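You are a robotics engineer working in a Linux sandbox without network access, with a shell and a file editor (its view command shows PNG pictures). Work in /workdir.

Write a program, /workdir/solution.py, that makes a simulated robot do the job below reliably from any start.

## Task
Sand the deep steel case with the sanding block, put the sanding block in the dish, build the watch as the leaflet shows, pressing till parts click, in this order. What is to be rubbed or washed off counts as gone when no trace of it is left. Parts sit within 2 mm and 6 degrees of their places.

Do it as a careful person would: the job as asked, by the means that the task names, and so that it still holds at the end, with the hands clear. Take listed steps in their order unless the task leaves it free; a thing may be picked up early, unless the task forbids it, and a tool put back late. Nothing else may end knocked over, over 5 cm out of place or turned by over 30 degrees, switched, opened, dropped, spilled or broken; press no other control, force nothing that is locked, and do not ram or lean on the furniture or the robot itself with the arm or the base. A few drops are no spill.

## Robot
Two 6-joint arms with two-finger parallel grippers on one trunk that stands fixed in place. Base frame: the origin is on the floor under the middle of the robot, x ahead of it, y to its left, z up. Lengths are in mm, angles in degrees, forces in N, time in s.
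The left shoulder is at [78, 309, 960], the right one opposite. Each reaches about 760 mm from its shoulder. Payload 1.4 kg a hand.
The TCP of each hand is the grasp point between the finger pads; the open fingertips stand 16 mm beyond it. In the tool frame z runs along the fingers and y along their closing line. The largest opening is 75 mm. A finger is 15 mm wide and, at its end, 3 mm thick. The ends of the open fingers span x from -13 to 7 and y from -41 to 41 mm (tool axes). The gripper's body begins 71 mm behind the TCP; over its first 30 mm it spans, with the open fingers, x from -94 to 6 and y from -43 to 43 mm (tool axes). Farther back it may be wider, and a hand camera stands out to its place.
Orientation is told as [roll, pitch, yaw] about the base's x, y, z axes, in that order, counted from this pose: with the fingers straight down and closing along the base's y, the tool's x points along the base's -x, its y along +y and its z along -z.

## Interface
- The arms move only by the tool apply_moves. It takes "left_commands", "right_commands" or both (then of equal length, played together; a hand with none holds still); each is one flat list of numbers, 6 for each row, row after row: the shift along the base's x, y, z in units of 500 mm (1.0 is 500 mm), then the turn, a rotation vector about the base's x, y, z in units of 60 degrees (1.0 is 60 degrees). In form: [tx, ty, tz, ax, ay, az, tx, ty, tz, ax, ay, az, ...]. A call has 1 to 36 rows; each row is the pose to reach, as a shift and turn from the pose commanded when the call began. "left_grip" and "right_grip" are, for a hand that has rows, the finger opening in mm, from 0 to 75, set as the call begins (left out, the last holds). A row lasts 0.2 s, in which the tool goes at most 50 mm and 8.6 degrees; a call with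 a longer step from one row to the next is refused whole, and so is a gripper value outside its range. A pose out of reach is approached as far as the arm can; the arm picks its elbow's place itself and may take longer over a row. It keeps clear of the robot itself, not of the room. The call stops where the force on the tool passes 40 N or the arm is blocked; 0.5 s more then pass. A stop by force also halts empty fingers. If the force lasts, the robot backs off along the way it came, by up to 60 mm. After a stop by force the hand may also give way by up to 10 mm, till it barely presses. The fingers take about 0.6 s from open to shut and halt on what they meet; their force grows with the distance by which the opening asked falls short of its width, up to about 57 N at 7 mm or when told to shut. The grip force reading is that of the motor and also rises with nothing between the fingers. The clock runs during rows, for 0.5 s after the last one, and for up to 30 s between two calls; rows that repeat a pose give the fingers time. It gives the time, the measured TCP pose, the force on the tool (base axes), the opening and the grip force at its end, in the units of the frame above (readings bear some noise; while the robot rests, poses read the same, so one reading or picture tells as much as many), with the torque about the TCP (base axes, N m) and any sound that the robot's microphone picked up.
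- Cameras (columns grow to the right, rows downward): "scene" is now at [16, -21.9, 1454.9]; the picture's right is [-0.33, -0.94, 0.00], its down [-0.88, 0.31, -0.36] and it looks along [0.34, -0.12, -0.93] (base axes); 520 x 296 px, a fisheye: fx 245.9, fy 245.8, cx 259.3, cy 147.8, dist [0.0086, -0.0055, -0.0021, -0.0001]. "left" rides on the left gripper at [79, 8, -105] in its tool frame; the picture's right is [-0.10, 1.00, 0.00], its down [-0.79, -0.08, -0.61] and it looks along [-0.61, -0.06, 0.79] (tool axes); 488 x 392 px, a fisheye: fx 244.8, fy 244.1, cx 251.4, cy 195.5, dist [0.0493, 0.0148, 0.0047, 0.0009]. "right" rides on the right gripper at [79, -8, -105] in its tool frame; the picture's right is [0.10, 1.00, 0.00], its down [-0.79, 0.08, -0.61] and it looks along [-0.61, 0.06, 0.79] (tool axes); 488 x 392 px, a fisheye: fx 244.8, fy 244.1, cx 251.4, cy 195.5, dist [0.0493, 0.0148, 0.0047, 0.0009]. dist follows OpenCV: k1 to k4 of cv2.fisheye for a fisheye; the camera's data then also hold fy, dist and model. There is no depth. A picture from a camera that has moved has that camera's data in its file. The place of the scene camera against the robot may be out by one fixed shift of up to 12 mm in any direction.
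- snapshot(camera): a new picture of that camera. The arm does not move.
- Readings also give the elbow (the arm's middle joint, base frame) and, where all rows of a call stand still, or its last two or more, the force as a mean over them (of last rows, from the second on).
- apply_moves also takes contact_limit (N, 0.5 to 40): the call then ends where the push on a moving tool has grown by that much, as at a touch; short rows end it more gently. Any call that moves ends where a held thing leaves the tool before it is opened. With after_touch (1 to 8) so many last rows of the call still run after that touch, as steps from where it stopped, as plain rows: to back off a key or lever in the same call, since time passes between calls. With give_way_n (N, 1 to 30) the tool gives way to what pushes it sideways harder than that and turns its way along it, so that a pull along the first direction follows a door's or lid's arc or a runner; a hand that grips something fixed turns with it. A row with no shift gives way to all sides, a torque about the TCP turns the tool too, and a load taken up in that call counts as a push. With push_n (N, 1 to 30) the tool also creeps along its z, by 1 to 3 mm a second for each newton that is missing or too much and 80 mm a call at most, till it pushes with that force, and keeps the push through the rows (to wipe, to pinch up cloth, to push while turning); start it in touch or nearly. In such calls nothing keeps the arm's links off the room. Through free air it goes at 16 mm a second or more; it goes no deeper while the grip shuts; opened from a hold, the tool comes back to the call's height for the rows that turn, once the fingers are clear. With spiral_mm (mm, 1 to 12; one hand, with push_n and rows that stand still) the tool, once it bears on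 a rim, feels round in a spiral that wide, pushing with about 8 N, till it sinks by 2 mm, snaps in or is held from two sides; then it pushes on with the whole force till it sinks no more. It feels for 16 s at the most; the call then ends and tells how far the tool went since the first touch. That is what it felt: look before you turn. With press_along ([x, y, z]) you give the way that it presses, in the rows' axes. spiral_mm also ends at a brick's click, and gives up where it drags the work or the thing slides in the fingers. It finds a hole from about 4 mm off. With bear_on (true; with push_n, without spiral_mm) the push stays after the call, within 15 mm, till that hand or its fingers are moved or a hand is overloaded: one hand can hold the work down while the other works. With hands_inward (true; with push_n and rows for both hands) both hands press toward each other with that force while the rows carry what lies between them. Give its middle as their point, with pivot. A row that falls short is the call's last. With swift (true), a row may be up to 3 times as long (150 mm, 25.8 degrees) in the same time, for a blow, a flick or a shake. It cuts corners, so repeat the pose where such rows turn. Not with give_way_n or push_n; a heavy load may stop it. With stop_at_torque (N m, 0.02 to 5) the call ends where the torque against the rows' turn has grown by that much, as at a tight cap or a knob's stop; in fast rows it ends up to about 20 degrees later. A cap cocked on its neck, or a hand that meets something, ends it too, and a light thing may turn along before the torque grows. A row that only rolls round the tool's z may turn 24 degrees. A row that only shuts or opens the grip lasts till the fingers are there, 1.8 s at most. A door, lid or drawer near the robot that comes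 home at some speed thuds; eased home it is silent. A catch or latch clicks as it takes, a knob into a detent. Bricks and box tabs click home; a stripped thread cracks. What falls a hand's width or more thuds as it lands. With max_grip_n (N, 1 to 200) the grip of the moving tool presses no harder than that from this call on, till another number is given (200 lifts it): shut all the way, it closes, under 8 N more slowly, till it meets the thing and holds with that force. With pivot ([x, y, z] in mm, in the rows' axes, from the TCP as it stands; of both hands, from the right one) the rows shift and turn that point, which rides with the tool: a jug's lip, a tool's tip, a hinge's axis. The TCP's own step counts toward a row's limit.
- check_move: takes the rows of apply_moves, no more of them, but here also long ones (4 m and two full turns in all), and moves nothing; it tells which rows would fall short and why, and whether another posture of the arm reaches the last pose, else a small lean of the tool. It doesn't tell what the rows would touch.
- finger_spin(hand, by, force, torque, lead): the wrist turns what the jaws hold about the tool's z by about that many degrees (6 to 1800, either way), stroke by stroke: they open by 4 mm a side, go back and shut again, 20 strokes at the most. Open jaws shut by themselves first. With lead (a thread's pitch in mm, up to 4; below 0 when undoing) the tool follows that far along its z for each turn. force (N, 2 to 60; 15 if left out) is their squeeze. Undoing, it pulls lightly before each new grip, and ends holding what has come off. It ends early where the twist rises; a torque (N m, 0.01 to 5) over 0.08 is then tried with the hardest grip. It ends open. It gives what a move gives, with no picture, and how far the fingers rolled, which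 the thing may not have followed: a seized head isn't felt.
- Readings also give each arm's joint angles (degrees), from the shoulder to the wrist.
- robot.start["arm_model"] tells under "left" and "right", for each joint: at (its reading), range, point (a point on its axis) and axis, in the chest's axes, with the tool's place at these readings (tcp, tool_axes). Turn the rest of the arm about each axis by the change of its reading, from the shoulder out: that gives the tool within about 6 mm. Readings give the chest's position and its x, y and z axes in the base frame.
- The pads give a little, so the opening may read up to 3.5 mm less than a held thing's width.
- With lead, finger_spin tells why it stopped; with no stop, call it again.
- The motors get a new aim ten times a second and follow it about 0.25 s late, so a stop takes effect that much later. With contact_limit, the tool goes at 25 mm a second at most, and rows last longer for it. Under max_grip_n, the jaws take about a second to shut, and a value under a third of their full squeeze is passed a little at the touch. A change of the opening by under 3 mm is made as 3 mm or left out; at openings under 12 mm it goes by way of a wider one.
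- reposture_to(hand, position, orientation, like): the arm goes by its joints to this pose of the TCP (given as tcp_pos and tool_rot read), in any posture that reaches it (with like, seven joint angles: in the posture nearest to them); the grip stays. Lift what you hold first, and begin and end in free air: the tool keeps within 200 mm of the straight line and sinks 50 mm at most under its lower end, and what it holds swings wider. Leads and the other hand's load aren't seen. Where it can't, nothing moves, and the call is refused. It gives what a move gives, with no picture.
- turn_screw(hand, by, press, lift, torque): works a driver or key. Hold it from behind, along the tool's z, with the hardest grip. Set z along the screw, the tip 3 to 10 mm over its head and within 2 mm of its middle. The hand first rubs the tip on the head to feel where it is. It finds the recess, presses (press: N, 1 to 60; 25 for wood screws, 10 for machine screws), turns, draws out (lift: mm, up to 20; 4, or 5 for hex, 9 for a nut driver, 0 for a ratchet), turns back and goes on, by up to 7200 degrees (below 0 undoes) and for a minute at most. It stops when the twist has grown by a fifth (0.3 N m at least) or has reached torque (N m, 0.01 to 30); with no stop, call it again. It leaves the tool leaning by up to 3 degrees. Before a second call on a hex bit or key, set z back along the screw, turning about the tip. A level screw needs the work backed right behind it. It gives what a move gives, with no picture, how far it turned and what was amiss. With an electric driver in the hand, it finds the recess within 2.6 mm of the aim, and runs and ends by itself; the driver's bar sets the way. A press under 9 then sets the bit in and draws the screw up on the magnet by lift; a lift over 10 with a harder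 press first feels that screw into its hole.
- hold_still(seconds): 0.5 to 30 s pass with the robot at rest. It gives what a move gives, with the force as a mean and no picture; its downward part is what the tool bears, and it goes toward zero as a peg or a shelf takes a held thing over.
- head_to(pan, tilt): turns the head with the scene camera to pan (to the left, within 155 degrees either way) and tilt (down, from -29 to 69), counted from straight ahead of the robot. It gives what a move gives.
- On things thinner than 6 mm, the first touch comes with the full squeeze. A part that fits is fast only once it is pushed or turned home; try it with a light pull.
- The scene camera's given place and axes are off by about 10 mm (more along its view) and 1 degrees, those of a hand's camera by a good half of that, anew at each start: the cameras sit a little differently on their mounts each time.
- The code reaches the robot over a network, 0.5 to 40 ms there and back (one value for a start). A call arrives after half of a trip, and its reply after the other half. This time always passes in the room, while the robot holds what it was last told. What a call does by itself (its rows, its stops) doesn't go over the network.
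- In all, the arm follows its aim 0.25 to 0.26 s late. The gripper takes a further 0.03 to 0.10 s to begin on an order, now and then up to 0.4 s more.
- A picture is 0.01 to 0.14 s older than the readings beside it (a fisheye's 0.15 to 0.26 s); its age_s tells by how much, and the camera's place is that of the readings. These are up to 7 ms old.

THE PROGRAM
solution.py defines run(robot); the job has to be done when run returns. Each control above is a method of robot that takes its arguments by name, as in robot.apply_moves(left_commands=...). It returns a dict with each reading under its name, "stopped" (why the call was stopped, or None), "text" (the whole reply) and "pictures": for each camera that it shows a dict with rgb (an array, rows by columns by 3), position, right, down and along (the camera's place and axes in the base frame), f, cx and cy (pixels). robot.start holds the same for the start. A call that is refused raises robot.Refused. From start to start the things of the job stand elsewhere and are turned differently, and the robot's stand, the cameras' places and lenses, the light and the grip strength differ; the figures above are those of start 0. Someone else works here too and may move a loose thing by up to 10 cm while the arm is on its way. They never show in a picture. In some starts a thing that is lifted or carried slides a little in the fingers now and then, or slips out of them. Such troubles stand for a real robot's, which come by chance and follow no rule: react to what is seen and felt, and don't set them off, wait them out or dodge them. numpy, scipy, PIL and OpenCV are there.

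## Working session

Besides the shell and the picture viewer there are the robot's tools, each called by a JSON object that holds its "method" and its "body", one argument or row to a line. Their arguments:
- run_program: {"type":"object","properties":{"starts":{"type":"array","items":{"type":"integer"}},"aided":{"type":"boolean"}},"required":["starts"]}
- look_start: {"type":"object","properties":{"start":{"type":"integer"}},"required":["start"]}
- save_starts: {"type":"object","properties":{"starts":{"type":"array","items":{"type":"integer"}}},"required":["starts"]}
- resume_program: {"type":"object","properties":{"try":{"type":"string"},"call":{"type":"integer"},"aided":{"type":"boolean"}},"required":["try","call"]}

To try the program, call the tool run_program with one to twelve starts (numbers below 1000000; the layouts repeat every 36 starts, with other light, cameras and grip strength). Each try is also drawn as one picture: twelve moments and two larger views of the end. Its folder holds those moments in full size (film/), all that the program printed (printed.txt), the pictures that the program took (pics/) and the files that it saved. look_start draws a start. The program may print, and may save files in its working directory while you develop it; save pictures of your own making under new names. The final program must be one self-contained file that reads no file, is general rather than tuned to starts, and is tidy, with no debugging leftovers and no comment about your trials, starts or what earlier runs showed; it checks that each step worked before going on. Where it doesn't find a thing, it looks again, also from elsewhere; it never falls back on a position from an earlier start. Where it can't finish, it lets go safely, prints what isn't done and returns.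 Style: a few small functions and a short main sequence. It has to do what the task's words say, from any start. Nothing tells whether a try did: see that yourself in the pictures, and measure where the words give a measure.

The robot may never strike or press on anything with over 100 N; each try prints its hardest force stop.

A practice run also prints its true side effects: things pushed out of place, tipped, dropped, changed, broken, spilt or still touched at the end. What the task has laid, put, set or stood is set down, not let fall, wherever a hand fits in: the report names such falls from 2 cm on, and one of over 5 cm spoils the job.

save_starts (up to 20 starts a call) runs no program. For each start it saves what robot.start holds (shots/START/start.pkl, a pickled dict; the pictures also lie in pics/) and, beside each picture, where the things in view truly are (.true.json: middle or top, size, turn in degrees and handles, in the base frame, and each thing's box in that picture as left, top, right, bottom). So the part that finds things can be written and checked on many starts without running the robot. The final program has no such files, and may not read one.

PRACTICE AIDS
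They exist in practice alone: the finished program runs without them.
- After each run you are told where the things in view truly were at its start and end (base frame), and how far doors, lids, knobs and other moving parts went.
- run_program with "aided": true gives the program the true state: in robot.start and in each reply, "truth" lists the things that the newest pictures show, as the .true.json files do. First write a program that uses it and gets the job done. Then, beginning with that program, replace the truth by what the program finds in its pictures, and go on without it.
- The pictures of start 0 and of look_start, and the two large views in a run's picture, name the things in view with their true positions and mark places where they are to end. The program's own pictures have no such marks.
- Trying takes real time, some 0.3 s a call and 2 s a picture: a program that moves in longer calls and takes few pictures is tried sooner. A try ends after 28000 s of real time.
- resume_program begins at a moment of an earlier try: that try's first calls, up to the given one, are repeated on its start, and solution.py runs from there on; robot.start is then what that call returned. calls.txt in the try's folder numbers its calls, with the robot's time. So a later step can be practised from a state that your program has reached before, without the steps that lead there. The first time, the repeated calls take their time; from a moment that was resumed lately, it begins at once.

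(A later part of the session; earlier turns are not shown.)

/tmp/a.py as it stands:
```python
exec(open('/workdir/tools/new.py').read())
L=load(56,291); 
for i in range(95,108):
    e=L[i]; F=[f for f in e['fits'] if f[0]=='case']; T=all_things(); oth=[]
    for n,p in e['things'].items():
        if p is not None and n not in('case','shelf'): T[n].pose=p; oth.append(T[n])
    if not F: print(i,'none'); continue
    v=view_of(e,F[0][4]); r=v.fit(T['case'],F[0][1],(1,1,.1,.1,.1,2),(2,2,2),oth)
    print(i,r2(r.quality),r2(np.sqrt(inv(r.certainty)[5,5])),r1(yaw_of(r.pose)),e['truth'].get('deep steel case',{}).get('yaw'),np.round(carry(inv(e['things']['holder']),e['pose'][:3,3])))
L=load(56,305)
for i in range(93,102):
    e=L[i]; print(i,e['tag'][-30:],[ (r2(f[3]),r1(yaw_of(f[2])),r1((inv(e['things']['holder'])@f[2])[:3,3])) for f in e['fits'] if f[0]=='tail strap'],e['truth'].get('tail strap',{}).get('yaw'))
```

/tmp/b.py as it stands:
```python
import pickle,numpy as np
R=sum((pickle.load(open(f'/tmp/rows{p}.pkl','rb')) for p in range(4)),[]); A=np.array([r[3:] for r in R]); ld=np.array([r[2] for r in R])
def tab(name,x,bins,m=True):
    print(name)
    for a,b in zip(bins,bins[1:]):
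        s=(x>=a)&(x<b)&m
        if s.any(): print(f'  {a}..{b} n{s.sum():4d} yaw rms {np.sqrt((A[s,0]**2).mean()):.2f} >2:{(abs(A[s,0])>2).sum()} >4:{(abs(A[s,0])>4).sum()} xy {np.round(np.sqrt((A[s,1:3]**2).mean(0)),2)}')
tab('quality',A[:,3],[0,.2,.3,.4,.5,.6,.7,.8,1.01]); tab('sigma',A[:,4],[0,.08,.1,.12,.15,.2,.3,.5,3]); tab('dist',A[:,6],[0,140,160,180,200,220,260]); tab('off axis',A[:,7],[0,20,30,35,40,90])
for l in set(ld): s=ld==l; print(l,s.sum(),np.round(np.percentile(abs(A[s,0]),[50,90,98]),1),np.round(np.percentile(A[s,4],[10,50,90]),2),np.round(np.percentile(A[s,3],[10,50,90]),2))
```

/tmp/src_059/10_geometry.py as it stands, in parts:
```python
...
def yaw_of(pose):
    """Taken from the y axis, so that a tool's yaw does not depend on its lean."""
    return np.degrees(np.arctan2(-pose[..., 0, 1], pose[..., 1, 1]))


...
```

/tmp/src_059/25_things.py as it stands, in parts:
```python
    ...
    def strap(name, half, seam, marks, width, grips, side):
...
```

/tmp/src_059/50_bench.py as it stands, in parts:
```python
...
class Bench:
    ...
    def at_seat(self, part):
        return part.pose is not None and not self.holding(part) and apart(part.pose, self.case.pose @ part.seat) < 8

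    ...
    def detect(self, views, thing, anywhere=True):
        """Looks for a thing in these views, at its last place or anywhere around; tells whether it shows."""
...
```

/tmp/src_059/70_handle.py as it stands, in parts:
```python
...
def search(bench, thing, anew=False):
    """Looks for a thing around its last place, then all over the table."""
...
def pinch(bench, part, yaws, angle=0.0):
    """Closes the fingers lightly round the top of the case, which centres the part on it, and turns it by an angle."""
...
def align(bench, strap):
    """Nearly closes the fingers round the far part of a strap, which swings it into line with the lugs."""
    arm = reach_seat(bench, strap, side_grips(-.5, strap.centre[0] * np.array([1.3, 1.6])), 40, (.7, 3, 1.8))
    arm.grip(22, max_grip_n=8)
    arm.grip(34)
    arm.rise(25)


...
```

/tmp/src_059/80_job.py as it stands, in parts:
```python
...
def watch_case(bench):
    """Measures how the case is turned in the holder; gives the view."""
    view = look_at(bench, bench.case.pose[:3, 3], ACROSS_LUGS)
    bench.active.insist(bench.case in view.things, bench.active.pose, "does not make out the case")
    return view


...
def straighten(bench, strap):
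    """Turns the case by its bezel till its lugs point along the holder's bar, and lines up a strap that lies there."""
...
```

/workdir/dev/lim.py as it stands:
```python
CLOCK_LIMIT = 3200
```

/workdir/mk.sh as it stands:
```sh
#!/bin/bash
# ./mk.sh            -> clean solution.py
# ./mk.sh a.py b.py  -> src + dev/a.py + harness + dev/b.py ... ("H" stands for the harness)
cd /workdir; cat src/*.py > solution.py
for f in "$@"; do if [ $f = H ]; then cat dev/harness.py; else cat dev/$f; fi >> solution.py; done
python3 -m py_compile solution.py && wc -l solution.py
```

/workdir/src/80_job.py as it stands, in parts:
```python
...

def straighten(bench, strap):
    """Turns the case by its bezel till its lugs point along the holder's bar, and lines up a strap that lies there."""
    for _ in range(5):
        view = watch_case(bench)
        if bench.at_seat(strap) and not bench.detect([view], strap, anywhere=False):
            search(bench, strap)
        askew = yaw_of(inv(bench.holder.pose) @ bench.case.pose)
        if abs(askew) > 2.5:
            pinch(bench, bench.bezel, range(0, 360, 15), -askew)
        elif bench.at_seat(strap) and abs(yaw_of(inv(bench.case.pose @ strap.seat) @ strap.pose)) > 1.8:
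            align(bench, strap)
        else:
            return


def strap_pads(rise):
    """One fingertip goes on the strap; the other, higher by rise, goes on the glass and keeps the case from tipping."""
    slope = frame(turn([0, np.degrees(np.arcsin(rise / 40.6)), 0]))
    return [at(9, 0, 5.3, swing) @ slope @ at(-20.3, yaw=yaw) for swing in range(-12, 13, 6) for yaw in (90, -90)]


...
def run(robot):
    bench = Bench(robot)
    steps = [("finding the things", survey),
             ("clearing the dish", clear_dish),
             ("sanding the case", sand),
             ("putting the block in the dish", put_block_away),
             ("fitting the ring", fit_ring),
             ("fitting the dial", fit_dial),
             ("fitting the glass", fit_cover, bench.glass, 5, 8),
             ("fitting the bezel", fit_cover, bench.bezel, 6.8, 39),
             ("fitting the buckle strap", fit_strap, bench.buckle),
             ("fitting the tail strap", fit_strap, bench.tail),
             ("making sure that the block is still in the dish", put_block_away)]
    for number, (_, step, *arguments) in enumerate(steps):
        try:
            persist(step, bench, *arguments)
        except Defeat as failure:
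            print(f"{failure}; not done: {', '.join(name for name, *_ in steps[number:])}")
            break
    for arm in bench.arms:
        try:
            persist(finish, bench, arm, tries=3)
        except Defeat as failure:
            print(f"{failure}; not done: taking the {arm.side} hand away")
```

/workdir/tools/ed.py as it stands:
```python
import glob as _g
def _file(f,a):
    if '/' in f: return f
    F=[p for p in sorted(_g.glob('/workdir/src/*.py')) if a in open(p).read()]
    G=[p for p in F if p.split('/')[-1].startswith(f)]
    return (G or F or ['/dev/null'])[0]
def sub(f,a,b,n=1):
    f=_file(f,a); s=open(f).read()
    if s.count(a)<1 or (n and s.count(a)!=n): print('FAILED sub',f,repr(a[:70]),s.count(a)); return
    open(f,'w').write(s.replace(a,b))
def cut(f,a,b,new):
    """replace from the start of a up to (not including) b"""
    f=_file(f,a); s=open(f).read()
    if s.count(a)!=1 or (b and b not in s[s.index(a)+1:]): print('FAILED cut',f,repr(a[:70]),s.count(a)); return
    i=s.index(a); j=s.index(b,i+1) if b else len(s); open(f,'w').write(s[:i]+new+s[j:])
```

```bash
cd /workdir; cat src/40_arm.py
```

```text
# ------------------------------------------------------------------ the arms

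JOINTS = [0, 1, 3, 4, 5, 6]  # the third reading is no joint on these arms
STIFFNESS = np.array([80, 80, 80, 10, 10, 10.0])  # N m a radian
SAG = np.array([0, -.18, .12, -.39, 0, 0])  # degrees that a joint gives for each mm that a degree lifts the tool
DRIFT = np.diag([.1, .1, .1, .2, .2, .2, .3, .3, .3]) ** 2  # how much an arm's errors may change from look to look
TIP = (0, 0, 17)  # between the fingertips
TIP_CORNERS = (6.5, 0, 17), (-5.5, 0, 17)
CRUISE = TABLE + 46  # nothing but the leaflets stands this high


def fingertips(yaw, lean):
    """The tool's pose with its fingertips' lowest corner at the origin; lean points them away from the camera."""
    corner, inset = np.interp(lean, [-8, 8], [-5.5, 6.5]), np.interp(lean, [-25, -8, 8, 30], [-1, -3, 3, 1.5])
    tool = frame(turn([0, -lean, 0]) @ FINGERS_DOWN) @ at(-corner, 0, -17)
    return at(yaw=yaw) @ at(-inset) @ tool


def finger_outline(width):
    """The fingers' outline as the hand camera sees it, in the tool's frame."""
    rows, sight = [], np.array([-.5, 0, .86])
    lines = (((6.5, 2.62, 16), (6.5, 7.39, -10.86), (0, 1, 0), 12), ((6.5, .3, 16), (6.5, 2.3, 16), (0, 0, 1), 4),
             ((6.5, 7.39, -10.86), (6.65, 15.12, -30), (0, 1, 0), 20), ((6.5, 0, 16), (-5.57, 0, 16), (0, -1, 0), 5),
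             ((-5.57, 0, 16), (-30, .68, -12), (0, -1, 0), 20))
    for side in ([1, 1, 1], [1, -1, 1]):
        for start, end, out, count in lines:
            start, end = (np.add(point, [0, width / 2, 0]) * side for point in (start, end))
            rows += [[*(start + share * (end - start)), *(end - start) / norm(end - start), *sight, *-sight,
                      *np.multiply(out, side), *DARK] for share in (np.arange(count) + .5) / count]
    return Thing("fingers", [], [np.array(rows)])


def hand_hulls(width):
    """Corners of the convex pieces of the hand: two for each finger, the body and the camera."""
    tip = [(x, y, 16) for x in (6.5, -5.6) for y in (0, 2.6)]
    middle = [(x, y, -11) for x in (6.5, -30) for y in (0, 7.4)]
    root = [(7, 0, -56), (7, 27, -56), (-60, 0, -40), (-60, 20, -50)]
    fingers = [np.add(piece, [0, width / 2, 0]) * [1, side, 1]
               for side in (1, -1) for piece in (tip + middle, middle + root)]
    body = [(x, y, z) for x in (-94, -45, 8) for y in np.linspace(-1, 1, 3) * max(45, width / 2 + 28) for z in (-60, -100)]
    camera = [(x, y, z) for x in (65, 95) for y in (-28, 28) for z in (-94, -122)]
    return [*fingers, np.array(body, float), np.array(camera, float)]


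class Chain:
    """An arm's kinematics; each method takes any number of poses at once."""

    def __init__(self, model, chest):
        self.home, self.limits = np.array(model["at"])[JOINTS], np.array(model["range"])[JOINTS]
        self.axes = np.array(model["axis"])[JOINTS]
        self.axes /= norm(self.axes, axis=1)[:, None]
        self.points = np.array(model["point"])[JOINTS] + chest
        left, _, right = np.linalg.svd(np.array(model["tool_axes"]).T)
        self.tool = frame(left @ right, np.add(model["tcp"], chest))

    def forward(self, angles):
        """The tool's pose and how it changes with each joint (mm and degrees a degree)."""
        pose = np.broadcast_to(np.eye(4), (*angles.shape[:-1], 4, 4))
        axes, points = [], []
        for k, (axis, point) in enumerate(zip(self.axes, self.points)):
            axes.append(pose[..., :3, :3] @ axis)
            points.append(pose[..., :3, :3] @ point + pose[..., :3, 3])
            cross = np.zeros((4, 4))
            cross[:3, :3], cross[:3, 3] = np.cross(np.eye(3), axis), np.cross(point, axis)
            angle = np.radians(angles[..., k] - self.home[k])[..., None, None]
            pose = pose @ (np.eye(4) + np.sin(angle) * cross + (1 - np.cos(angle)) * cross @ cross)
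        pose = pose @ self.tool
        rates = [np.concatenate([np.radians(np.cross(axis, pose[..., :3, 3] - point)), axis], -1)
                 for axis, point in zip(axes, points)]
        return pose, np.stack(rates, -1)

    def bearing(self, pose):
        return np.degrees(np.arctan2(pose[..., 1, 3] - self.points[0, 1], pose[..., 0, 3] - self.points[0, 0]))

    def solve(self, pose):
        """Joint angles for a pose; far beyond the limits where it is out of reach."""
        swing = self.bearing(pose) - self.bearing(self.tool)
        angles = np.broadcast_to([0, 50, 60, 60, 90, 0.0], (*pose.shape[:-2], 6)).copy()
        angles[..., 0] = wrap(self.home[0] + swing * self.axes[0, 2])
        angles[..., 5] = wrap(self.home[5] + (yaw_of(pose) - yaw_of(self.tool) - swing) * self.axes[5, 2])
        for _ in range(14):
            now, rates = self.forward(angles)
            miss = np.concatenate([pose[..., :3, 3] - now[..., :3, 3], turn_of(pose @ inv(now))], -1)
            step = np.linalg.solve(rates + 1e-9 * np.eye(6), miss[..., None])[..., 0]
            angles += step * 20 / np.maximum(abs(step).max(-1, keepdims=True), 20)
        return np.where(abs(miss).max(-1, keepdims=True) < .05, angles, 999)

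    def room(self, angles):
        """Degrees to the nearest limit, or mm to where the arm is stretched out if that is less."""
        bend = angles[..., 2] - 12
        return np.minimum(np.minimum(angles - self.limits[:, 0], self.limits[:, 1] - angles).min(-1), bend * abs(bend) / 50)


class Arm:
    """One arm. Its joints are read with offsets and its place with a shift; looks at known things tell both."""

    def __init__(self, robot, side):
        self.robot, self.side = robot, side
        self.chain = Chain(robot.start["arm_model"][side], np.array(robot.start["chest position"]))
        self.errors = np.array([0, -2.1, 1.2, .8, 0, 0, 6, 0, -3])
        self.doubt = np.diag([1.5, .7, .7, 2.5, 2.5, 3, 20, 20, 10]) ** 2
        self.balance, self.tied, self.clicks = 1.0, False, 0
        self.lags = []  # by how much the tool trailed its aim when it came down here
        self.shunned = []  # tool poses at which something went wrong
        self.load = self.held = None  # the thing in the fingers, and its pose in the tool's frame
        self.note(robot.start)
        self.aim = self.read
        self.mount = self.find_mount(robot.start["pictures"][side])

    def find_mount(self, picture):
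        """Where the camera truly sits on the hand, from the outline of the fingers."""
        given = inv(self.read) @ camera_pose(picture)
        view, fingers = View(picture, given), finger_outline(self.width)
        return inv(best_of(view.fit(fingers, at(*shift), (4, 4, 4, .5, .5, .5), (16, 12, 8, 5, 3, 2))
                           for shift in (np.zeros(3), *6 * np.eye(3), *-6 * np.eye(3))).pose) @ given

    def note(self, reply):
        self.readings = place, rot, angles = [list(map(float, reply[f"{self.side}_{name}"]))
                                              for name in ("tcp_pos", "tool_rot", "joint angles")]
        self.read = frame(Rotation.from_euler("xyz", rot, degrees=True).as_matrix() @ FINGERS_DOWN, place)
        self.angles = self.chain.solve(self.read)
        if self.angles[0] == 999:
            self.angles = np.array(angles)[JOINTS]
        self.width = reply[self.side + "_grip_width"]
        self.clicks += sum(line.count("snap") for line in reply["text"].splitlines() if line.startswith("heard"))

    def sag(self, angles):
        return SAG * self.chain.forward(angles)[1][..., 2, :]

    def truly(self, angles, errors):
        """Where the tool truly is at these readings of the joints."""
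        pose = self.chain.forward(angles + errors[..., :6] + self.sag(angles))[0]
        pose[..., :3, 3] += errors[..., 6:]
        return pose

    def joints(self, pose):
        """What the joints read when the tool truly is at this pose."""
        angles = self.chain.solve(at(*-self.errors[6:]) @ pose) - self.errors[:6]
        return angles - self.sag(angles - self.sag(angles))

    @property
    def pose(self):
        return self.truly(self.angles, self.errors)

    def look(self):
        self.note(self.robot.hold_still(seconds=.6))  # a picture is older than the readings
        picture = self.robot.snapshot(camera=self.side)["pictures"][self.side]
        view = View(picture, self.pose @ self.mount, self.balance, self.angles)
        for hull in hand_hulls(self.width)[:-1]:
            view.hide(carry(self.pose, hull))
        return view

    def anchor(self, view, seen, known):
        """Learns from the fit of a fixed thing that is seen elsewhere than it is known to be."""
        trials = self.errors + 1e-2 * np.vstack([np.zeros(9), np.eye(9)])
        gaps = inv(known) @ self.truly(view.angles, trials) @ self.mount @ inv(view.pose) @ seen.pose
        misses = np.c_[gaps[:, :3, 3], turn_of(gaps)]
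        rates, noise = (misses[1:] - misses[0]).T * 1e2, inv(seen.certainty)
        noise *= 4 + 150 * np.trace(noise[3:, 3:])
        self.doubt += DRIFT
        gain = self.doubt @ rates.T @ inv(rates @ self.doubt @ rates.T + noise)
        self.errors = self.errors - gain @ misses[0]
        self.doubt -= gain @ rates @ self.doubt
        view.pose = self.truly(view.angles, self.errors) @ self.mount

    def play(self, aims, step=45, opening=None, **options):
        """Commands these poses (as the motors read them) at up to step mm a row; tells whether all were run."""
        if opening is not None:
            options[self.side + "_grip"] = float(np.clip(opening, 0, 75))
        path, swing = [], 24 if options.get("swift") else 8
        for start, end in zip([self.aim, *aims], aims):
            count = int(max(norm(end[:3, 3] - start[:3, 3]) / step, norm(turn_of(end @ inv(start))) / swing)) + 1
            path += [between(start, end, (k + 1) / count) for k in range(count)]
        for first in range(0, len(path), 36):
            rows = path[first:first + 36]
            options[self.side + "_commands"] = [
                float(number) for aim in rows
                for number in (*(aim[:3, 3] - self.aim[:3, 3]) / 500, *turn_of(aim @ inv(self.aim)) / 60)]
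            try:
                reply = self.robot.apply_moves(**options)
            except self.robot.Refused as refusal:
                raise Trouble(f"a move was refused: {refusal}") from None
            self.note(reply)
            stopped = reply["stopped"] or "out of reach" in reply["text"]
            self.aim = self.read if stopped else rows[-1]
            if self.load and self.width < self.load.width - 6:
                lost, self.load = self.load, None
                lost.pose = levelled(self.pose @ self.held, TABLE)
                raise Trouble(f"the {lost.name} slipped out")
            if stopped:
                return False
        return True

    def insist(self, went_well, pose, what_else):
        if not went_well:
            self.shunned.append(pose)
            raise Trouble(f"the {self.side} arm {what_else}")

    def rise(self, by, step=12, aside=0.0):
        return self.play([at(*by * UP + aside) @ self.aim] * 2, step)

    def grip(self, opening, sink=0.0, **options):
        """Moving fingers shake the arm loose, so it is told to stay where it is, or to sink by so much."""
        aim = at(z=-sink) @ self.read
        if sink:
            self.play([aim] * 2, 3)
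        self.play([aim] * 4, opening=opening, **options)

    def regain(self):
        """Makes the pose that is read the commanded one, which gets out of step at stops and near the limits."""
        place, rot, angles = self.readings
        if self.chain.room(self.angles) > 3:
            with suppress(self.robot.Refused):
                self.robot.reposture_to(hand=self.side, position=place, orientation=rot, like=angles)
                self.aim = self.read

    def lowest(self, poses):
        """The height of the lowest point of the fingertips and the load, at these tool poses."""
        points = [TIP, *(carry(self.held, self.load.corners) if self.load else ())]
        return (poses[..., 2, :3] @ np.transpose(points)).min(-1) + poses[..., 2, 3]

    def travel(self, pose, opening=None):
        """Rises over the things on the table and swings by the joints to a pose, or to over it."""
        for _ in range(3):
            if self.lowest(self.pose) < CRUISE - 5:
                self.rise(CRUISE - self.lowest(self.pose))
        self.regain()
        goal = self.joints(at(z=max(CRUISE - self.lowest(pose), 0)) @ pose)
        self.insist(self.chain.room(goal) > -8, pose, "can't reach")
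        self.doubt += DRIFT * norm(goal - self.angles) / 20
        rows = int(1.6 * norm((goal - self.angles) / [3, 3, 3, 5, 5, 5])) + 2
        shares = np.sin(np.arange(rows + 1) / rows * np.pi / 2) ** 2
        path = self.chain.forward(self.angles + shares[:, None] * (goal - self.angles))[0]
        path[:, 2, 3] += np.interp(shares, [0, 1], self.lowest(path[[0, -1]])) - self.lowest(path)
        self.insist(self.play([*path[1:], path[-1]], opening=opening), pose, "was stopped on its way")
        self.lags = []
        self.regain()

    def park(self):
        pose = at(260, 420 * np.sign(self.chain.points[0, 1]), TABLE + 180) @ fingertips(0, 0)
        if apart(self.pose, pose) > 40:
            self.travel(pose)

    def arrive(self, pose, aside=0.0):
        """Comes down on a pose with all joints moving, and makes up for the lag that they show on the way.

        It backs off by aside as it rises, and comes down from there.
        """
        angles = self.joints(pose)
        self.insist(self.chain.room(angles) > -8, pose, "can't reach")
        starts = self.joints(np.array([frame(turn([*tilt, 0]) @ pose[:3, :3], pose[:3, 3] + 21 * UP + aside)
                                       for tilt in disc(4.4, sides=12)]))
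        best = np.argmax(np.minimum(abs(starts - angles).min(1), self.chain.room(starts) + 3))
        self.insist(self.chain.room(starts[best]) > -8, pose, "can't reach")
        start, end = self.chain.forward(np.array([starts[best], angles]))[0]
        self.insist(self.play([at(*8 * UP + aside) @ self.aim, start, start], 8), pose, "was stopped")
        for share in (.35, .65):
            self.play([between(start, end, share)] * 2, 4)
            self.lags.append([*(self.aim - self.read)[:3, 3], *turn_of(self.aim @ inv(self.read))])
        lag = np.mean(self.lags[-6:], 0)
        self.play([frame(turn(lag[3:]) @ end[:3, :3], end[:3, 3] + lag[:3])] * 2, 3)

    def straining(self, angles, force, point, most=np.inf):
        """The aim at which the soft joints, held at these angles, put just this force on a point of the tool.

        The force is scaled down where that aim would lie over most mm away.
        """
        pose, rates = self.chain.forward(angles + self.errors[:6] + self.sag(angles))
        wrench = np.r_[np.degrees(force), np.cross(pose[:3, :3] @ point, force)]
        give = np.degrees(wrench @ rates / 1000 / STIFFNESS)
        return self.chain.forward(angles + give * min(1, most / norm(rates[:3] @ give)))[0]
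```

```bash
cd /workdir; python3 - <<'P'
exec(open('tools/ed.py').read())
cut('80','def straighten(bench, strap):','def strap_pads','''def straighten(bench, strap=None):
    """Turns the case by its bezel till its lugs point along the holder's bar, and lines up a strap that lies there."""
    for _ in range(5):
        view = watch_case(bench)
        if strap and bench.at_seat(strap) and not bench.detect([view], strap, anywhere=False):
            search(bench, strap)
        askew = yaw_of(inv(bench.holder.pose) @ bench.case.pose)
        if abs(askew) > 2.5:
            pinch(bench, bench.bezel, range(0, 360, 15), -askew)
        elif strap and bench.at_seat(strap) and abs(yaw_of(inv(bench.case.pose @ strap.seat) @ strap.pose)) > 1.8:
            align(bench, strap)
        else:
            return


''')
sub('80','''             ("making sure that the block is still in the dish", put_block_away)]''','''             ("making sure that the block is still in the dish", put_block_away),
             ("squaring the watch in its holder", straighten)]''')
P
./mk.sh H lim.py; ./rs 59 310 11
```

```text
1906 solution.py
try 059_start310 call 1734
```

```bash
cd /workdir; cat src/10_geometry.py src/20_shapes.py src/25_things.py
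```

```text
"""Sands the watch case, puts the sanding block in the dish and builds the watch."""
from contextlib import suppress
from functools import cached_property
from itertools import cycle, islice
from typing import NamedTuple

import cv2
import numpy as np
from numpy.linalg import inv, norm
from scipy.ndimage import gaussian_filter, gaussian_filter1d
from scipy.optimize import linprog
from scipy.signal import fftconvolve
from scipy.spatial.transform import Rotation

# ------------------------------------------------------------------ frames (4x4; mm and degrees)

UP = np.array([0.0, 0.0, 1.0])
FINGERS_DOWN = np.diag([-1.0, 1.0, -1.0])
TABLE = 740.0  # the level that each arm's readings are tied to when it looks at the holder


class Trouble(Exception):
    """A step did not work this time."""


class Defeat(Exception):
    """A step can't be done."""


def frame(rot=np.eye(3), pos=(0, 0, 0)):
    pose = np.eye(4)
    pose[:3, :3], pose[:3, 3] = rot, pos
    return pose


def turn(vector):
    return Rotation.from_rotvec(vector, degrees=True).as_matrix()


def turn_of(pose):
    return Rotation.from_matrix(pose[..., :3, :3]).as_rotvec(degrees=True)


def at(x=0.0, y=0.0, z=0.0, yaw=0.0):
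    return frame(turn([0, 0, yaw]), (x, y, z))


def turns(place, step=30):
    return np.array([place @ at(yaw=yaw) for yaw in range(0, 360, step)])


def yaw_of(pose):
    """Taken from the y axis, so that a tool's yaw does not depend on its lean."""
    return np.degrees(np.arctan2(-pose[..., 0, 1], pose[..., 1, 1]))


def tilt_of(pose):
    return np.degrees(np.arccos(np.clip(pose[2, 2], -1, 1)))


def levelled(pose, z=None):
    return at(pose[0, 3], pose[1, 3], pose[2, 3] if z is None else z, yaw_of(pose))


def carry(pose, points):
    return np.asarray(points, float) @ pose[:3, :3].T + pose[:3, 3]


def wrap(angle):
    return (angle + 180) % 360 - 180


def apart(a, b):
    """Distance of two frames, seen from above."""
    return norm(a[:2, 3] - b[:2, 3])


def unmoved(a, b):
    return apart(a, b) + 20 * norm(a[:2, 0] - b[:2, 0]) < 7


def between(start, end, share):
    return frame(turn(share * turn_of(end @ inv(start))) @ start[:3, :3],
                 start[:3, 3] + share * (end[:3, 3] - start[:3, 3]))


def polar(radius, angle):
    return radius * np.array([np.cos(np.radians(angle)), np.sin(np.radians(angle))])


def rect(x0, x1, y0, y1):
    return np.array([[x0, y0], [x1, y0], [x1, y1], [x0, y1]], float)


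def rounded(half_x, half_y, radius, steps=5):
    angles = np.radians([90 * (corner + share) for corner in range(4) for share in np.linspace(0, 1, steps)])
    centres = np.repeat([[1, 1], [-1, 1], [-1, -1], [1, -1]], steps, 0) * [half_x - radius, half_y - radius]
    return centres + radius * np.c_[np.cos(angles), np.sin(angles)]


def disc(radius, x=0.0, y=0.0, sides=48):
    angles = np.arange(sides) * 2 * np.pi / sides
    return [x, y] + radius / np.cos(np.pi / sides) * np.c_[np.cos(angles), np.sin(angles)]


# ------------------------------------------------------------------ shapes

# How the colour changes from outside an edge to inside it
YELLOW, WOOD, BLUE, WHITE = (.5, .5, -1), (.7, 0, -.7), (-.8, 0, .4), (0, .2, .6)
LIGHT, DARK, PLATE, LEATHER = (.33, .33, .33), (-.33, -.33, -.33), (0, 0, -1), (.7, -1, -.1)
STEEL, LUG, CHINA, GOLD, EITHER = (-.5, -.5, 1), (-.3, -.3, 1), (.7, .2, -.3), (.6, .4, -.2), (0, 0, 0)
VEIL = (130, 135, 130)  # not a change, but the colour that the glass draws its background to


def prism_edges(outline, foot, top, rim=None, crease=None, base=None, gap=2.5):
    """Samples of a prism's top outline, of its top edges seen from the front and of its foot.

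    Each row holds a point, its tangent, two normals (the edge shows where just one of them faces
    the camera), the way out and the colour change.
    """
    rows = []
    for start, end in zip(outline, np.roll(outline, -1, 0)):
        along = np.r_[(end - start) / norm(end - start), 0]
        out = np.cross(along, UP)
        count = max(1, round(norm(end - start) / gap))
        for share in (np.arange(count) + .5) / count:
            point = start + share * (end - start)
            kinds = ((top, UP, out, out + UP, rim), (top, UP, -out, out, crease), (foot, out, -UP, out - UP, base))
            rows += [[*point, z, *along, *one, *other, *way, *colour]
                     for z, one, other, way, colour in kinds if colour]
    return np.reshape(rows, (-1, 18))


def flat_edges(outline, z, colour, gap=2.5):
    """Samples of an outline that is drawn on a level face."""
    return prism_edges(outline, z, z, colour, colour, gap=gap)


def line_edges(start, end, z, colour, half_width=.7):
    """Samples of both sides of a thin line on a level face."""
    side = np.subtract(end, start)[::-1] * [1, -1] * half_width / norm(np.subtract(end, start))
    return flat_edges(np.array([start + side, end + side, end - side, start - side]), z, colour, 2)


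def moved(edges, pose):
    return np.c_[carry(pose, edges[:, :3]), edges[:, 3:15] @ np.kron(np.eye(4), pose[:3, :3].T), edges[:, 15:]]


class Prism:
    """A convex solid, given by its outline (counterclockwise) and heights, and the edges it shows."""

    def __init__(self, outline, foot, top, *colours, **options):
        self.edges = prism_edges(outline, foot, top, *colours, **options)
        self.corners = np.array([[*point, z] for point in outline for z in (foot, top)])
        out = (np.roll(outline, -1, 0) - outline) @ [[0, -1], [1, 0]]
        out /= norm(out, axis=1)[:, None]
        self.normals = np.vstack([UP, -UP, np.c_[out, np.zeros(len(out))]])
        self.offsets = np.r_[top, -foot, (out * outline).sum(1)]

    def hides(self, points, eye, grow):
        """Which points have this solid between them and the eye."""
        height = points @ self.normals.T - self.offsets - grow
        rate = (eye - points) @ self.normals.T
        cross = -height / np.where(abs(rate) < 1e-9, 1e-9, rate)
        enter = np.where(rate < 0, cross, 0).max(1, initial=0)
        return enter < np.where(rate >= 0, cross, 1).min(1, initial=1)


def tube(inner, outer, top):
    """The convex pieces of a round wall."""
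    ring = disc(1, sides=12)
    return [Prism(np.array([inner * a, outer * a, outer * b, inner * b]), 0, top) for a, b in zip(ring, np.roll(ring, -1, 0))]


def spots(outline, gap=5):
    """Points along an outline."""
    return prism_edges(outline, 0, 0, EITHER, gap=gap)[:, :2]


class Thing:
    """A rigid thing. Its frame lies in its foot; pose is None until it is found.

    It is searched at these yaws by its looks, which are (material, outline) pairs at the given height,
    and by the outlines around it, which are free of the first of those materials. A guess of its pose
    may be off by span (mm, mm, degrees).
    """

    def __init__(self, name, solids, marks=(), looks=(), around=(), height=0.0, yaws=(0,), levels=(0,), span=(7, 7, 6)):
        self.name, self.solids = name, solids
        self.edges = np.vstack([solid.edges for solid in solids] + list(marks))
        self.corners = np.reshape([corner for solid in solids for corner in solid.corners], (-1, 3))
        self.looks = [(material, spots(outline), True) for material, outline in looks]
        self.looks += [(looks[0][0], spots(outline), False) for outline in around]
        self.height, self.yaws, self.levels, self.span = height, yaws, levels, span
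        self.centre = (self.corners.min(0, initial=99) + self.corners.max(0, initial=-99)) / 2
        self.pose = None

    @property
    def middle(self):
        return carry(self.pose, self.centre)

    def covers(self, points):
        """Which points lie in its bounding box or just over it."""
        return (abs(carry(inv(self.pose), points) - self.centre) < np.ptp(self.corners, axis=0) / 2 + (0, 0, 8)).all(1)


class Part(Thing):
    """A thing to be gripped, with this width and force, at one of its grips (frames for the fingertips).

    The fingers open wider by margin, and may sink so far below a grip. A part of the watch has a seat on
    the case. It is let go by drop above that, and comes down from so far aside (along its x) as it needs to
    clear the bezel. Details are the edges that it shows from close by, in the fingers, if they differ.
    """

    def __init__(self, *shape, width, grips, margin=10, force=15, sink=0.0, seat=None, drop=0.0, aside=0.0, details=(),
                 **search):
        super().__init__(*shape, **search)
        self.width, self.opening, self.grips, self.force, self.sink = width, width + margin, grips, force, sink
        self.seat, self.drop, self.aside = seat, drop, aside
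        self.pressed = False  # since it was last laid on the case
        self.close_up = Thing(self.name, self.solids, details, span=self.span) if details else self


CASE_FOOT = 21.7  # how high the holder bears the case
FLOOR, RIM = 2.8, 11.3  # heights in the case
DISH_FLOOR = 4
HALF_TURN, FULL_TURN = range(0, 180, 6), range(0, 360, 6)


def side_grips(height, places, ways=((0, 0),)):
    """Grips across a long thing; each way is a shift along the closing line and a roll."""
    return [at(x, y, height) @ frame(turn([roll, 0, 0])) @ at(yaw=yaw) for x in places for y, roll in ways for yaw in (0, 180)]


def mirrored(half):
    return np.array([(x, -y) for x, y in half] + [(x, y) for x, y in half[::-1] if y], float)


def make_holder():
    """The holder has the case's middle as its origin; x points to the crown and y to twelve o'clock."""
    return Thing("holder", [
        Prism(rect(-31.7, 31.7, -144.9, 105.1), .6, 5.4, PLATE, LIGHT, PLATE, gap=4),
        Prism(rect(-24.9, 24.9, -22.9, 22.9), 6.8, 21.3, YELLOW, LIGHT, YELLOW),
        Prism(rect(-5.4, 5.4, -138.1, 98.2), 6.8, 21.6, YELLOW, LIGHT, YELLOW, gap=3.5),
        *(Prism(disc(2.6, x, y, 8), 21.4, 28.5) for x in (-17.5, 17.5) for y in (-16.5, 16.5))],
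        looks=[("yellow", rect(-2, 2, -130, -35)), ("yellow", rect(-2, 2, 35, 90))], around=[rect(-45, 18, -150, 110)],
        height=19, yaws=range(-45, 46, 3))


def make_shelf():
    """The robot's own plate, on which its arms stand."""
    shelf = Thing("shelf", [Prism(rect(-100, 160, -420, 420), 0, 130)])
    shelf.pose = at(z=TABLE)
    return shelf


def make_case():
    lugs = [rect(*sorted((10.9 * x, 13.6 * x)), *sorted((17 * y, 29.6 * y))) for x in (1, -1) for y in (1, -1)]
    marks = [prism_edges(lug, .5, 5.4, *colours, gap=1) for lug in lugs for colours in ((LUG, None, LUG), [EITHER] * 3)]
    return Thing("case", [Prism(disc(19, sides=12), 0, FLOOR), *tube(18.4, 20.8, RIM), Prism(rect(21, 26.5, -2.5, 2.5), 2, 7),
                          *(Prism(lug, 1, 5.4) for lug in lugs)],
                 [prism_edges(disc(21.4), 2.4, 9.3, None, None, STEEL), *marks], span=(1.5, 1.5, 11))


def make_trays():
    board = Thing("parts board", [Prism(rect(-67.6, 67.6, -60, 60), 0, 7.6, WOOD, LIGHT, gap=3),
                                  *(Prism(disc(14, x, y, 16), 7.6, 17) for x in (-35, 35) for y in (-28, 28))],
                  looks=[("wood", rect(-62, 62, -54, 54))], around=[rect(-76, 76, -69, 69)], height=7, yaws=HALF_TURN)
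    rest = Thing("strap rest", [Prism(rect(-59.7, 59.7, -44.7, 44.7), 0, 8.5, WOOD, LIGHT, gap=3),
                                *(Prism(rect(x - 3, x + 3, -38, 38), 8.5, 17) for x in (-34, 0, 34))],
                 looks=[("wood", rect(-54, 54, -39, 39))], around=[rect(-68, 68, -54, 54)], height=8, yaws=HALF_TURN)
    walls = [rect(-45, 45, y, y + 4) for y in (-40, 36)] + [rect(x, x + 4, -40, 40) for x in (-45, 41)]
    dish = Thing("dish", [Prism(rounded(44, 39, 17), 0, DISH_FLOOR), *(Prism(wall, DISH_FLOOR, 14) for wall in walls)],
                 [prism_edges(rounded(44.8, 39.4, 17), 0, 15.4, CHINA)],
                 [("white", rounded(39, 34, 14))], [rounded(56, 51, 24)], 13, HALF_TURN)
    return board, rest, dish


def make_block():
    ends = [moved(flat_edges(rect(-20.7, -.4, -11.7, 11.7), 21.1, WOOD), at(yaw=yaw) @ frame(turn([0, 90, 0])))
            for yaw in (0, 180)]
    return Part("sanding block", [Prism(rect(-21.05, 21.05, -12.2, 12.2), 0, 21.9, PLATE)],
                [flat_edges(rect(-17.2, 17.2, -6.7, 6.7), 22.1, YELLOW, 1.5), *ends],
                [("yellow", rect(-14, 14, -4, 4)), ("dark", rect(-20, 20, -11, 11))], [rect(-23, 23, -13, 13)],
                22, HALF_TURN, width=24.5, grips=side_grips(7.5, [0]), margin=22, force=200)


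def make_round_parts():
    def part(name, solids, marks, height, width, grip, seat, drop, **options):
        return Part(name, solids, marks, height=height, levels=(0, 17), span=(7, 7, 0), width=width, drop=drop,
                    grips=[at(z=grip, yaw=yaw) for yaw in range(0, 360, 15)], seat=at(z=seat), **options)

    hands = [line_edges(polar(3, angle), polar(length, angle), 6.8, LIGHT, 1) for length, angle in ((14, 30), (9.5, 145))]
    numerals = [line_edges(middle - (0, 1.9), middle + (0, 1.9), 6.35, LIGHT, 1.2)
                for middle in (polar(12.8, 90 - 30 * hour) for hour in (1, 3, 4, 5, 6, 7, 8, 9))]
    ring_outlines = disc(18.65), disc(14.35)[::-1]
    ring_top = [flat_edges(outline, 4.1, WHITE) for outline in ring_outlines]
    ring_walls = [prism_edges(outline, .2, 4.2, EITHER, LIGHT, EITHER) for outline in ring_outlines]
    bezel_top = [prism_edges(disc(22.7), 0, 6.3, EITHER), flat_edges(disc(18.75)[::-1], 6.8, GOLD)]
    bezel_walls = [prism_edges(disc(22.9), 0, 5.8, EITHER, EITHER, EITHER),
                   prism_edges(disc(18.85)[::-1], 1.6, 6.7, EITHER, GOLD, EITHER)]
    return (part("movement ring", tube(15, 18.1, 4), ring_top, 4, 36.5, .2, FLOOR, 10, details=ring_walls),
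            part("dial", [Prism(disc(18.05), 5.2, 6.35, BLUE, BLUE), Prism(disc(13, sides=16), 0, 5.2)], hands + numerals,
                 6, 36, 2, FLOOR, 8.2, looks=[("blue", disc(16, sides=16))], around=[disc(23.5, sides=16)]),
            part("glass", [Prism(disc(20.28), 1.4, 3.7, VEIL, None, VEIL)], [], 3, 39, .3, RIM, 3.5),
            part("bezel", tube(19.6, 22.4, 5.8), bezel_top, 6, 45.5, 1.5, RIM - .5, 5, details=bezel_walls))


def make_straps():
    """A strap has the end that goes between the lugs as its origin, and x along it."""
    def strap(name, half, seam, marks, width, grips, side):
        length = half[-1][0]
        stitches = [line_edges((6, 8.8 * y), (seam[0], seam[1] * y), 3.8, LIGHT) for y in (1, -1)]
        looks = [("leather", rect(x - 12, x + 12, -4, 4)) for x in (length / 2, 16, length - 18)]
        around = [rect(-7, length + 7, -16, 16), rect(-12, -6, -6, 6), rect(length + 6, length + 12, -6, 6)]
        return Part(name, [Prism(mirrored(half), 0, 3.8, LEATHER, None, LEATHER, gap=2)], stitches + marks, looks, around,
                    3, FULL_TURN, (0, 17), (12, 6, 6), width=width, grips=grips, force=9, sink=6,
                    seat=at(0, 24.4 * side, 0, 90 * side), drop=7, aside=7)

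    buckle = [line_edges(start, end, 3.2, EITHER) for start, end in
              (((72, 11), (84, 11)), ((72, -11), (84, -11)), ((73, 0), (83, 0)), ((84.2, -11), (84.2, 11)))]
    tail = [(0, 10.75), (100.4, 10.25), (106.7, 7.9), (111.4, 5.1), (114, 0)]
    centred, shifted = [(0, roll) for roll in (0, 6, -6, 14, -14, 22, -22)], [(2.3, 0), (-2.3, 0)]  # the buckle's end is too wide for a shift
    return (strap("buckle strap", [(0, 10.8), (72.2, 10.1)], (56, 8.3), buckle, 21.5,
                  side_grips(1.5, range(6, 72, 8), centred) + side_grips(1.5, range(6, 50, 8), shifted), 1),
            strap("tail strap", tail, (100, 8.15), [], 20, side_grips(1.5, range(10, 100, 12), [(0, 0), *shifted]), -1))
```

{"method": "resume_program", "body": {
  "try": "059_start310",
  "call": 1734,
  "aided": true
}}

```text
start 310: the program ran to its end; ended at 2440 s after 51 calls; force stops 0; side effects: none; picture: runs/060_start310/film.png
truly, at the start (base frame, mm): sanding block middle [491.0, 33.0, 751.0], turned 103.0 degrees; deep steel case middle [572.0, 50.0, 768.0], turned -90.0 degrees; dish top [580.0, -175.0, 744.0], turned -90.0 degrees; movement ring middle [498.0, 237.0, 759.0], turned -93.0 degrees; dial movement middle [494.0, 167.0, 760.0], turned -163.0 degrees; domed watch glass middle [442.0, 240.0, 759.0], turned -93.0 degrees; fluted bezel middle [438.0, 170.0, 760.0], turned -93.0 degrees; buckle strap middle [404.0, -131.0, 755.0], turned 11.0 degrees; tail strap middle [475.0, -106.0, 759.0], turned -63.0 degrees; watch parts board middle [468.0, 204.0, 749.0], turned -93.0 degrees; strap rest middle [455.0, -117.0, 748.0], turned -63.0 degrees; dish middle [580.0, -175.0, 747.0], turned -90.0 degrees; red tin middle [490.0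, -395.0, 752.0], turned -80.0 degrees
truly, at the end (base frame, mm): sanding block middle [580.0, -175.0, 755.0], turned -30.0 degrees; deep steel case middle [573.0, 50.0, 768.0], turned -90.0 degrees; dish top [580.0, -175.0, 744.0], turned -90.0 degrees; dial movement middle [571.0, 50.0, 768.0], turned -91.0 degrees; domed watch glass middle [571.0, 50.0, 774.0], turned -2.0 degrees; fluted bezel middle [571.0, 50.0, 775.0], turned 175.0 degrees; buckle strap middle [571.0, 117.0, 764.0], turned -90.0 degrees; tail strap middle [570.0, -31.0, 764.0], turned -90.0 degrees; red tin middle [490.0, -395.0, 752.0], turned -80.0 degrees; parcel box left front ear middle [468.0, -492.0, 741.0], turned to -0.0 degrees (shut 90.0, open 0.0); parcel box inner wall middle [421.0, -620.0, 741.0], turned to 0.0 degrees (shut 90.0, open 0.0); parcel box wall top middle [446.0, -620.0, 741.0], turned to -0.0 degrees (shut 90.0, open 0.0); parcel box front wall middle [471.0, -620.0, 741.0], turned to -0.0 degrees (shut 90.0, open 0.0); watch parts board middle [468.0, 204.0, 749.0], turned -93.0 degrees; parcel box left side middle [561.0, -492.0, 741.0], turned to 0.0 degrees (shut 90.0, open 0.0); strap rest middle [455.0, -117.0, 748.0], turned -63.0 degrees
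truly, parts that move: parcel box left front ear turns from 90 (shut) to 0 (open) degrees: -0 at the start, -0 to -0 on the way, -0 at the end; parcel box inner wall turns from 90 (shut) to 0 (open) degrees: 0 at the start, 0 to 0 on the way, 0 at the end; parcel box wall top turns from 90 (shut) to 0 (open) degrees: -0 at the start, -0 to -0 on the way, -0 at the end; parcel box front wall turns from 90 (shut) to 0 (open) degrees: -0 at the start, -0 to -0 on the way, -0 at the end; parcel box left side turns from 90 (shut) to 0 (open) degrees: 0 at the start, 0 to 0 on the way, 0 at the end; parcel box left back ear turns from 90 (shut) to 0 (open) degrees: 0 at the start, 0 to 0 on the way, 0 at the end
```

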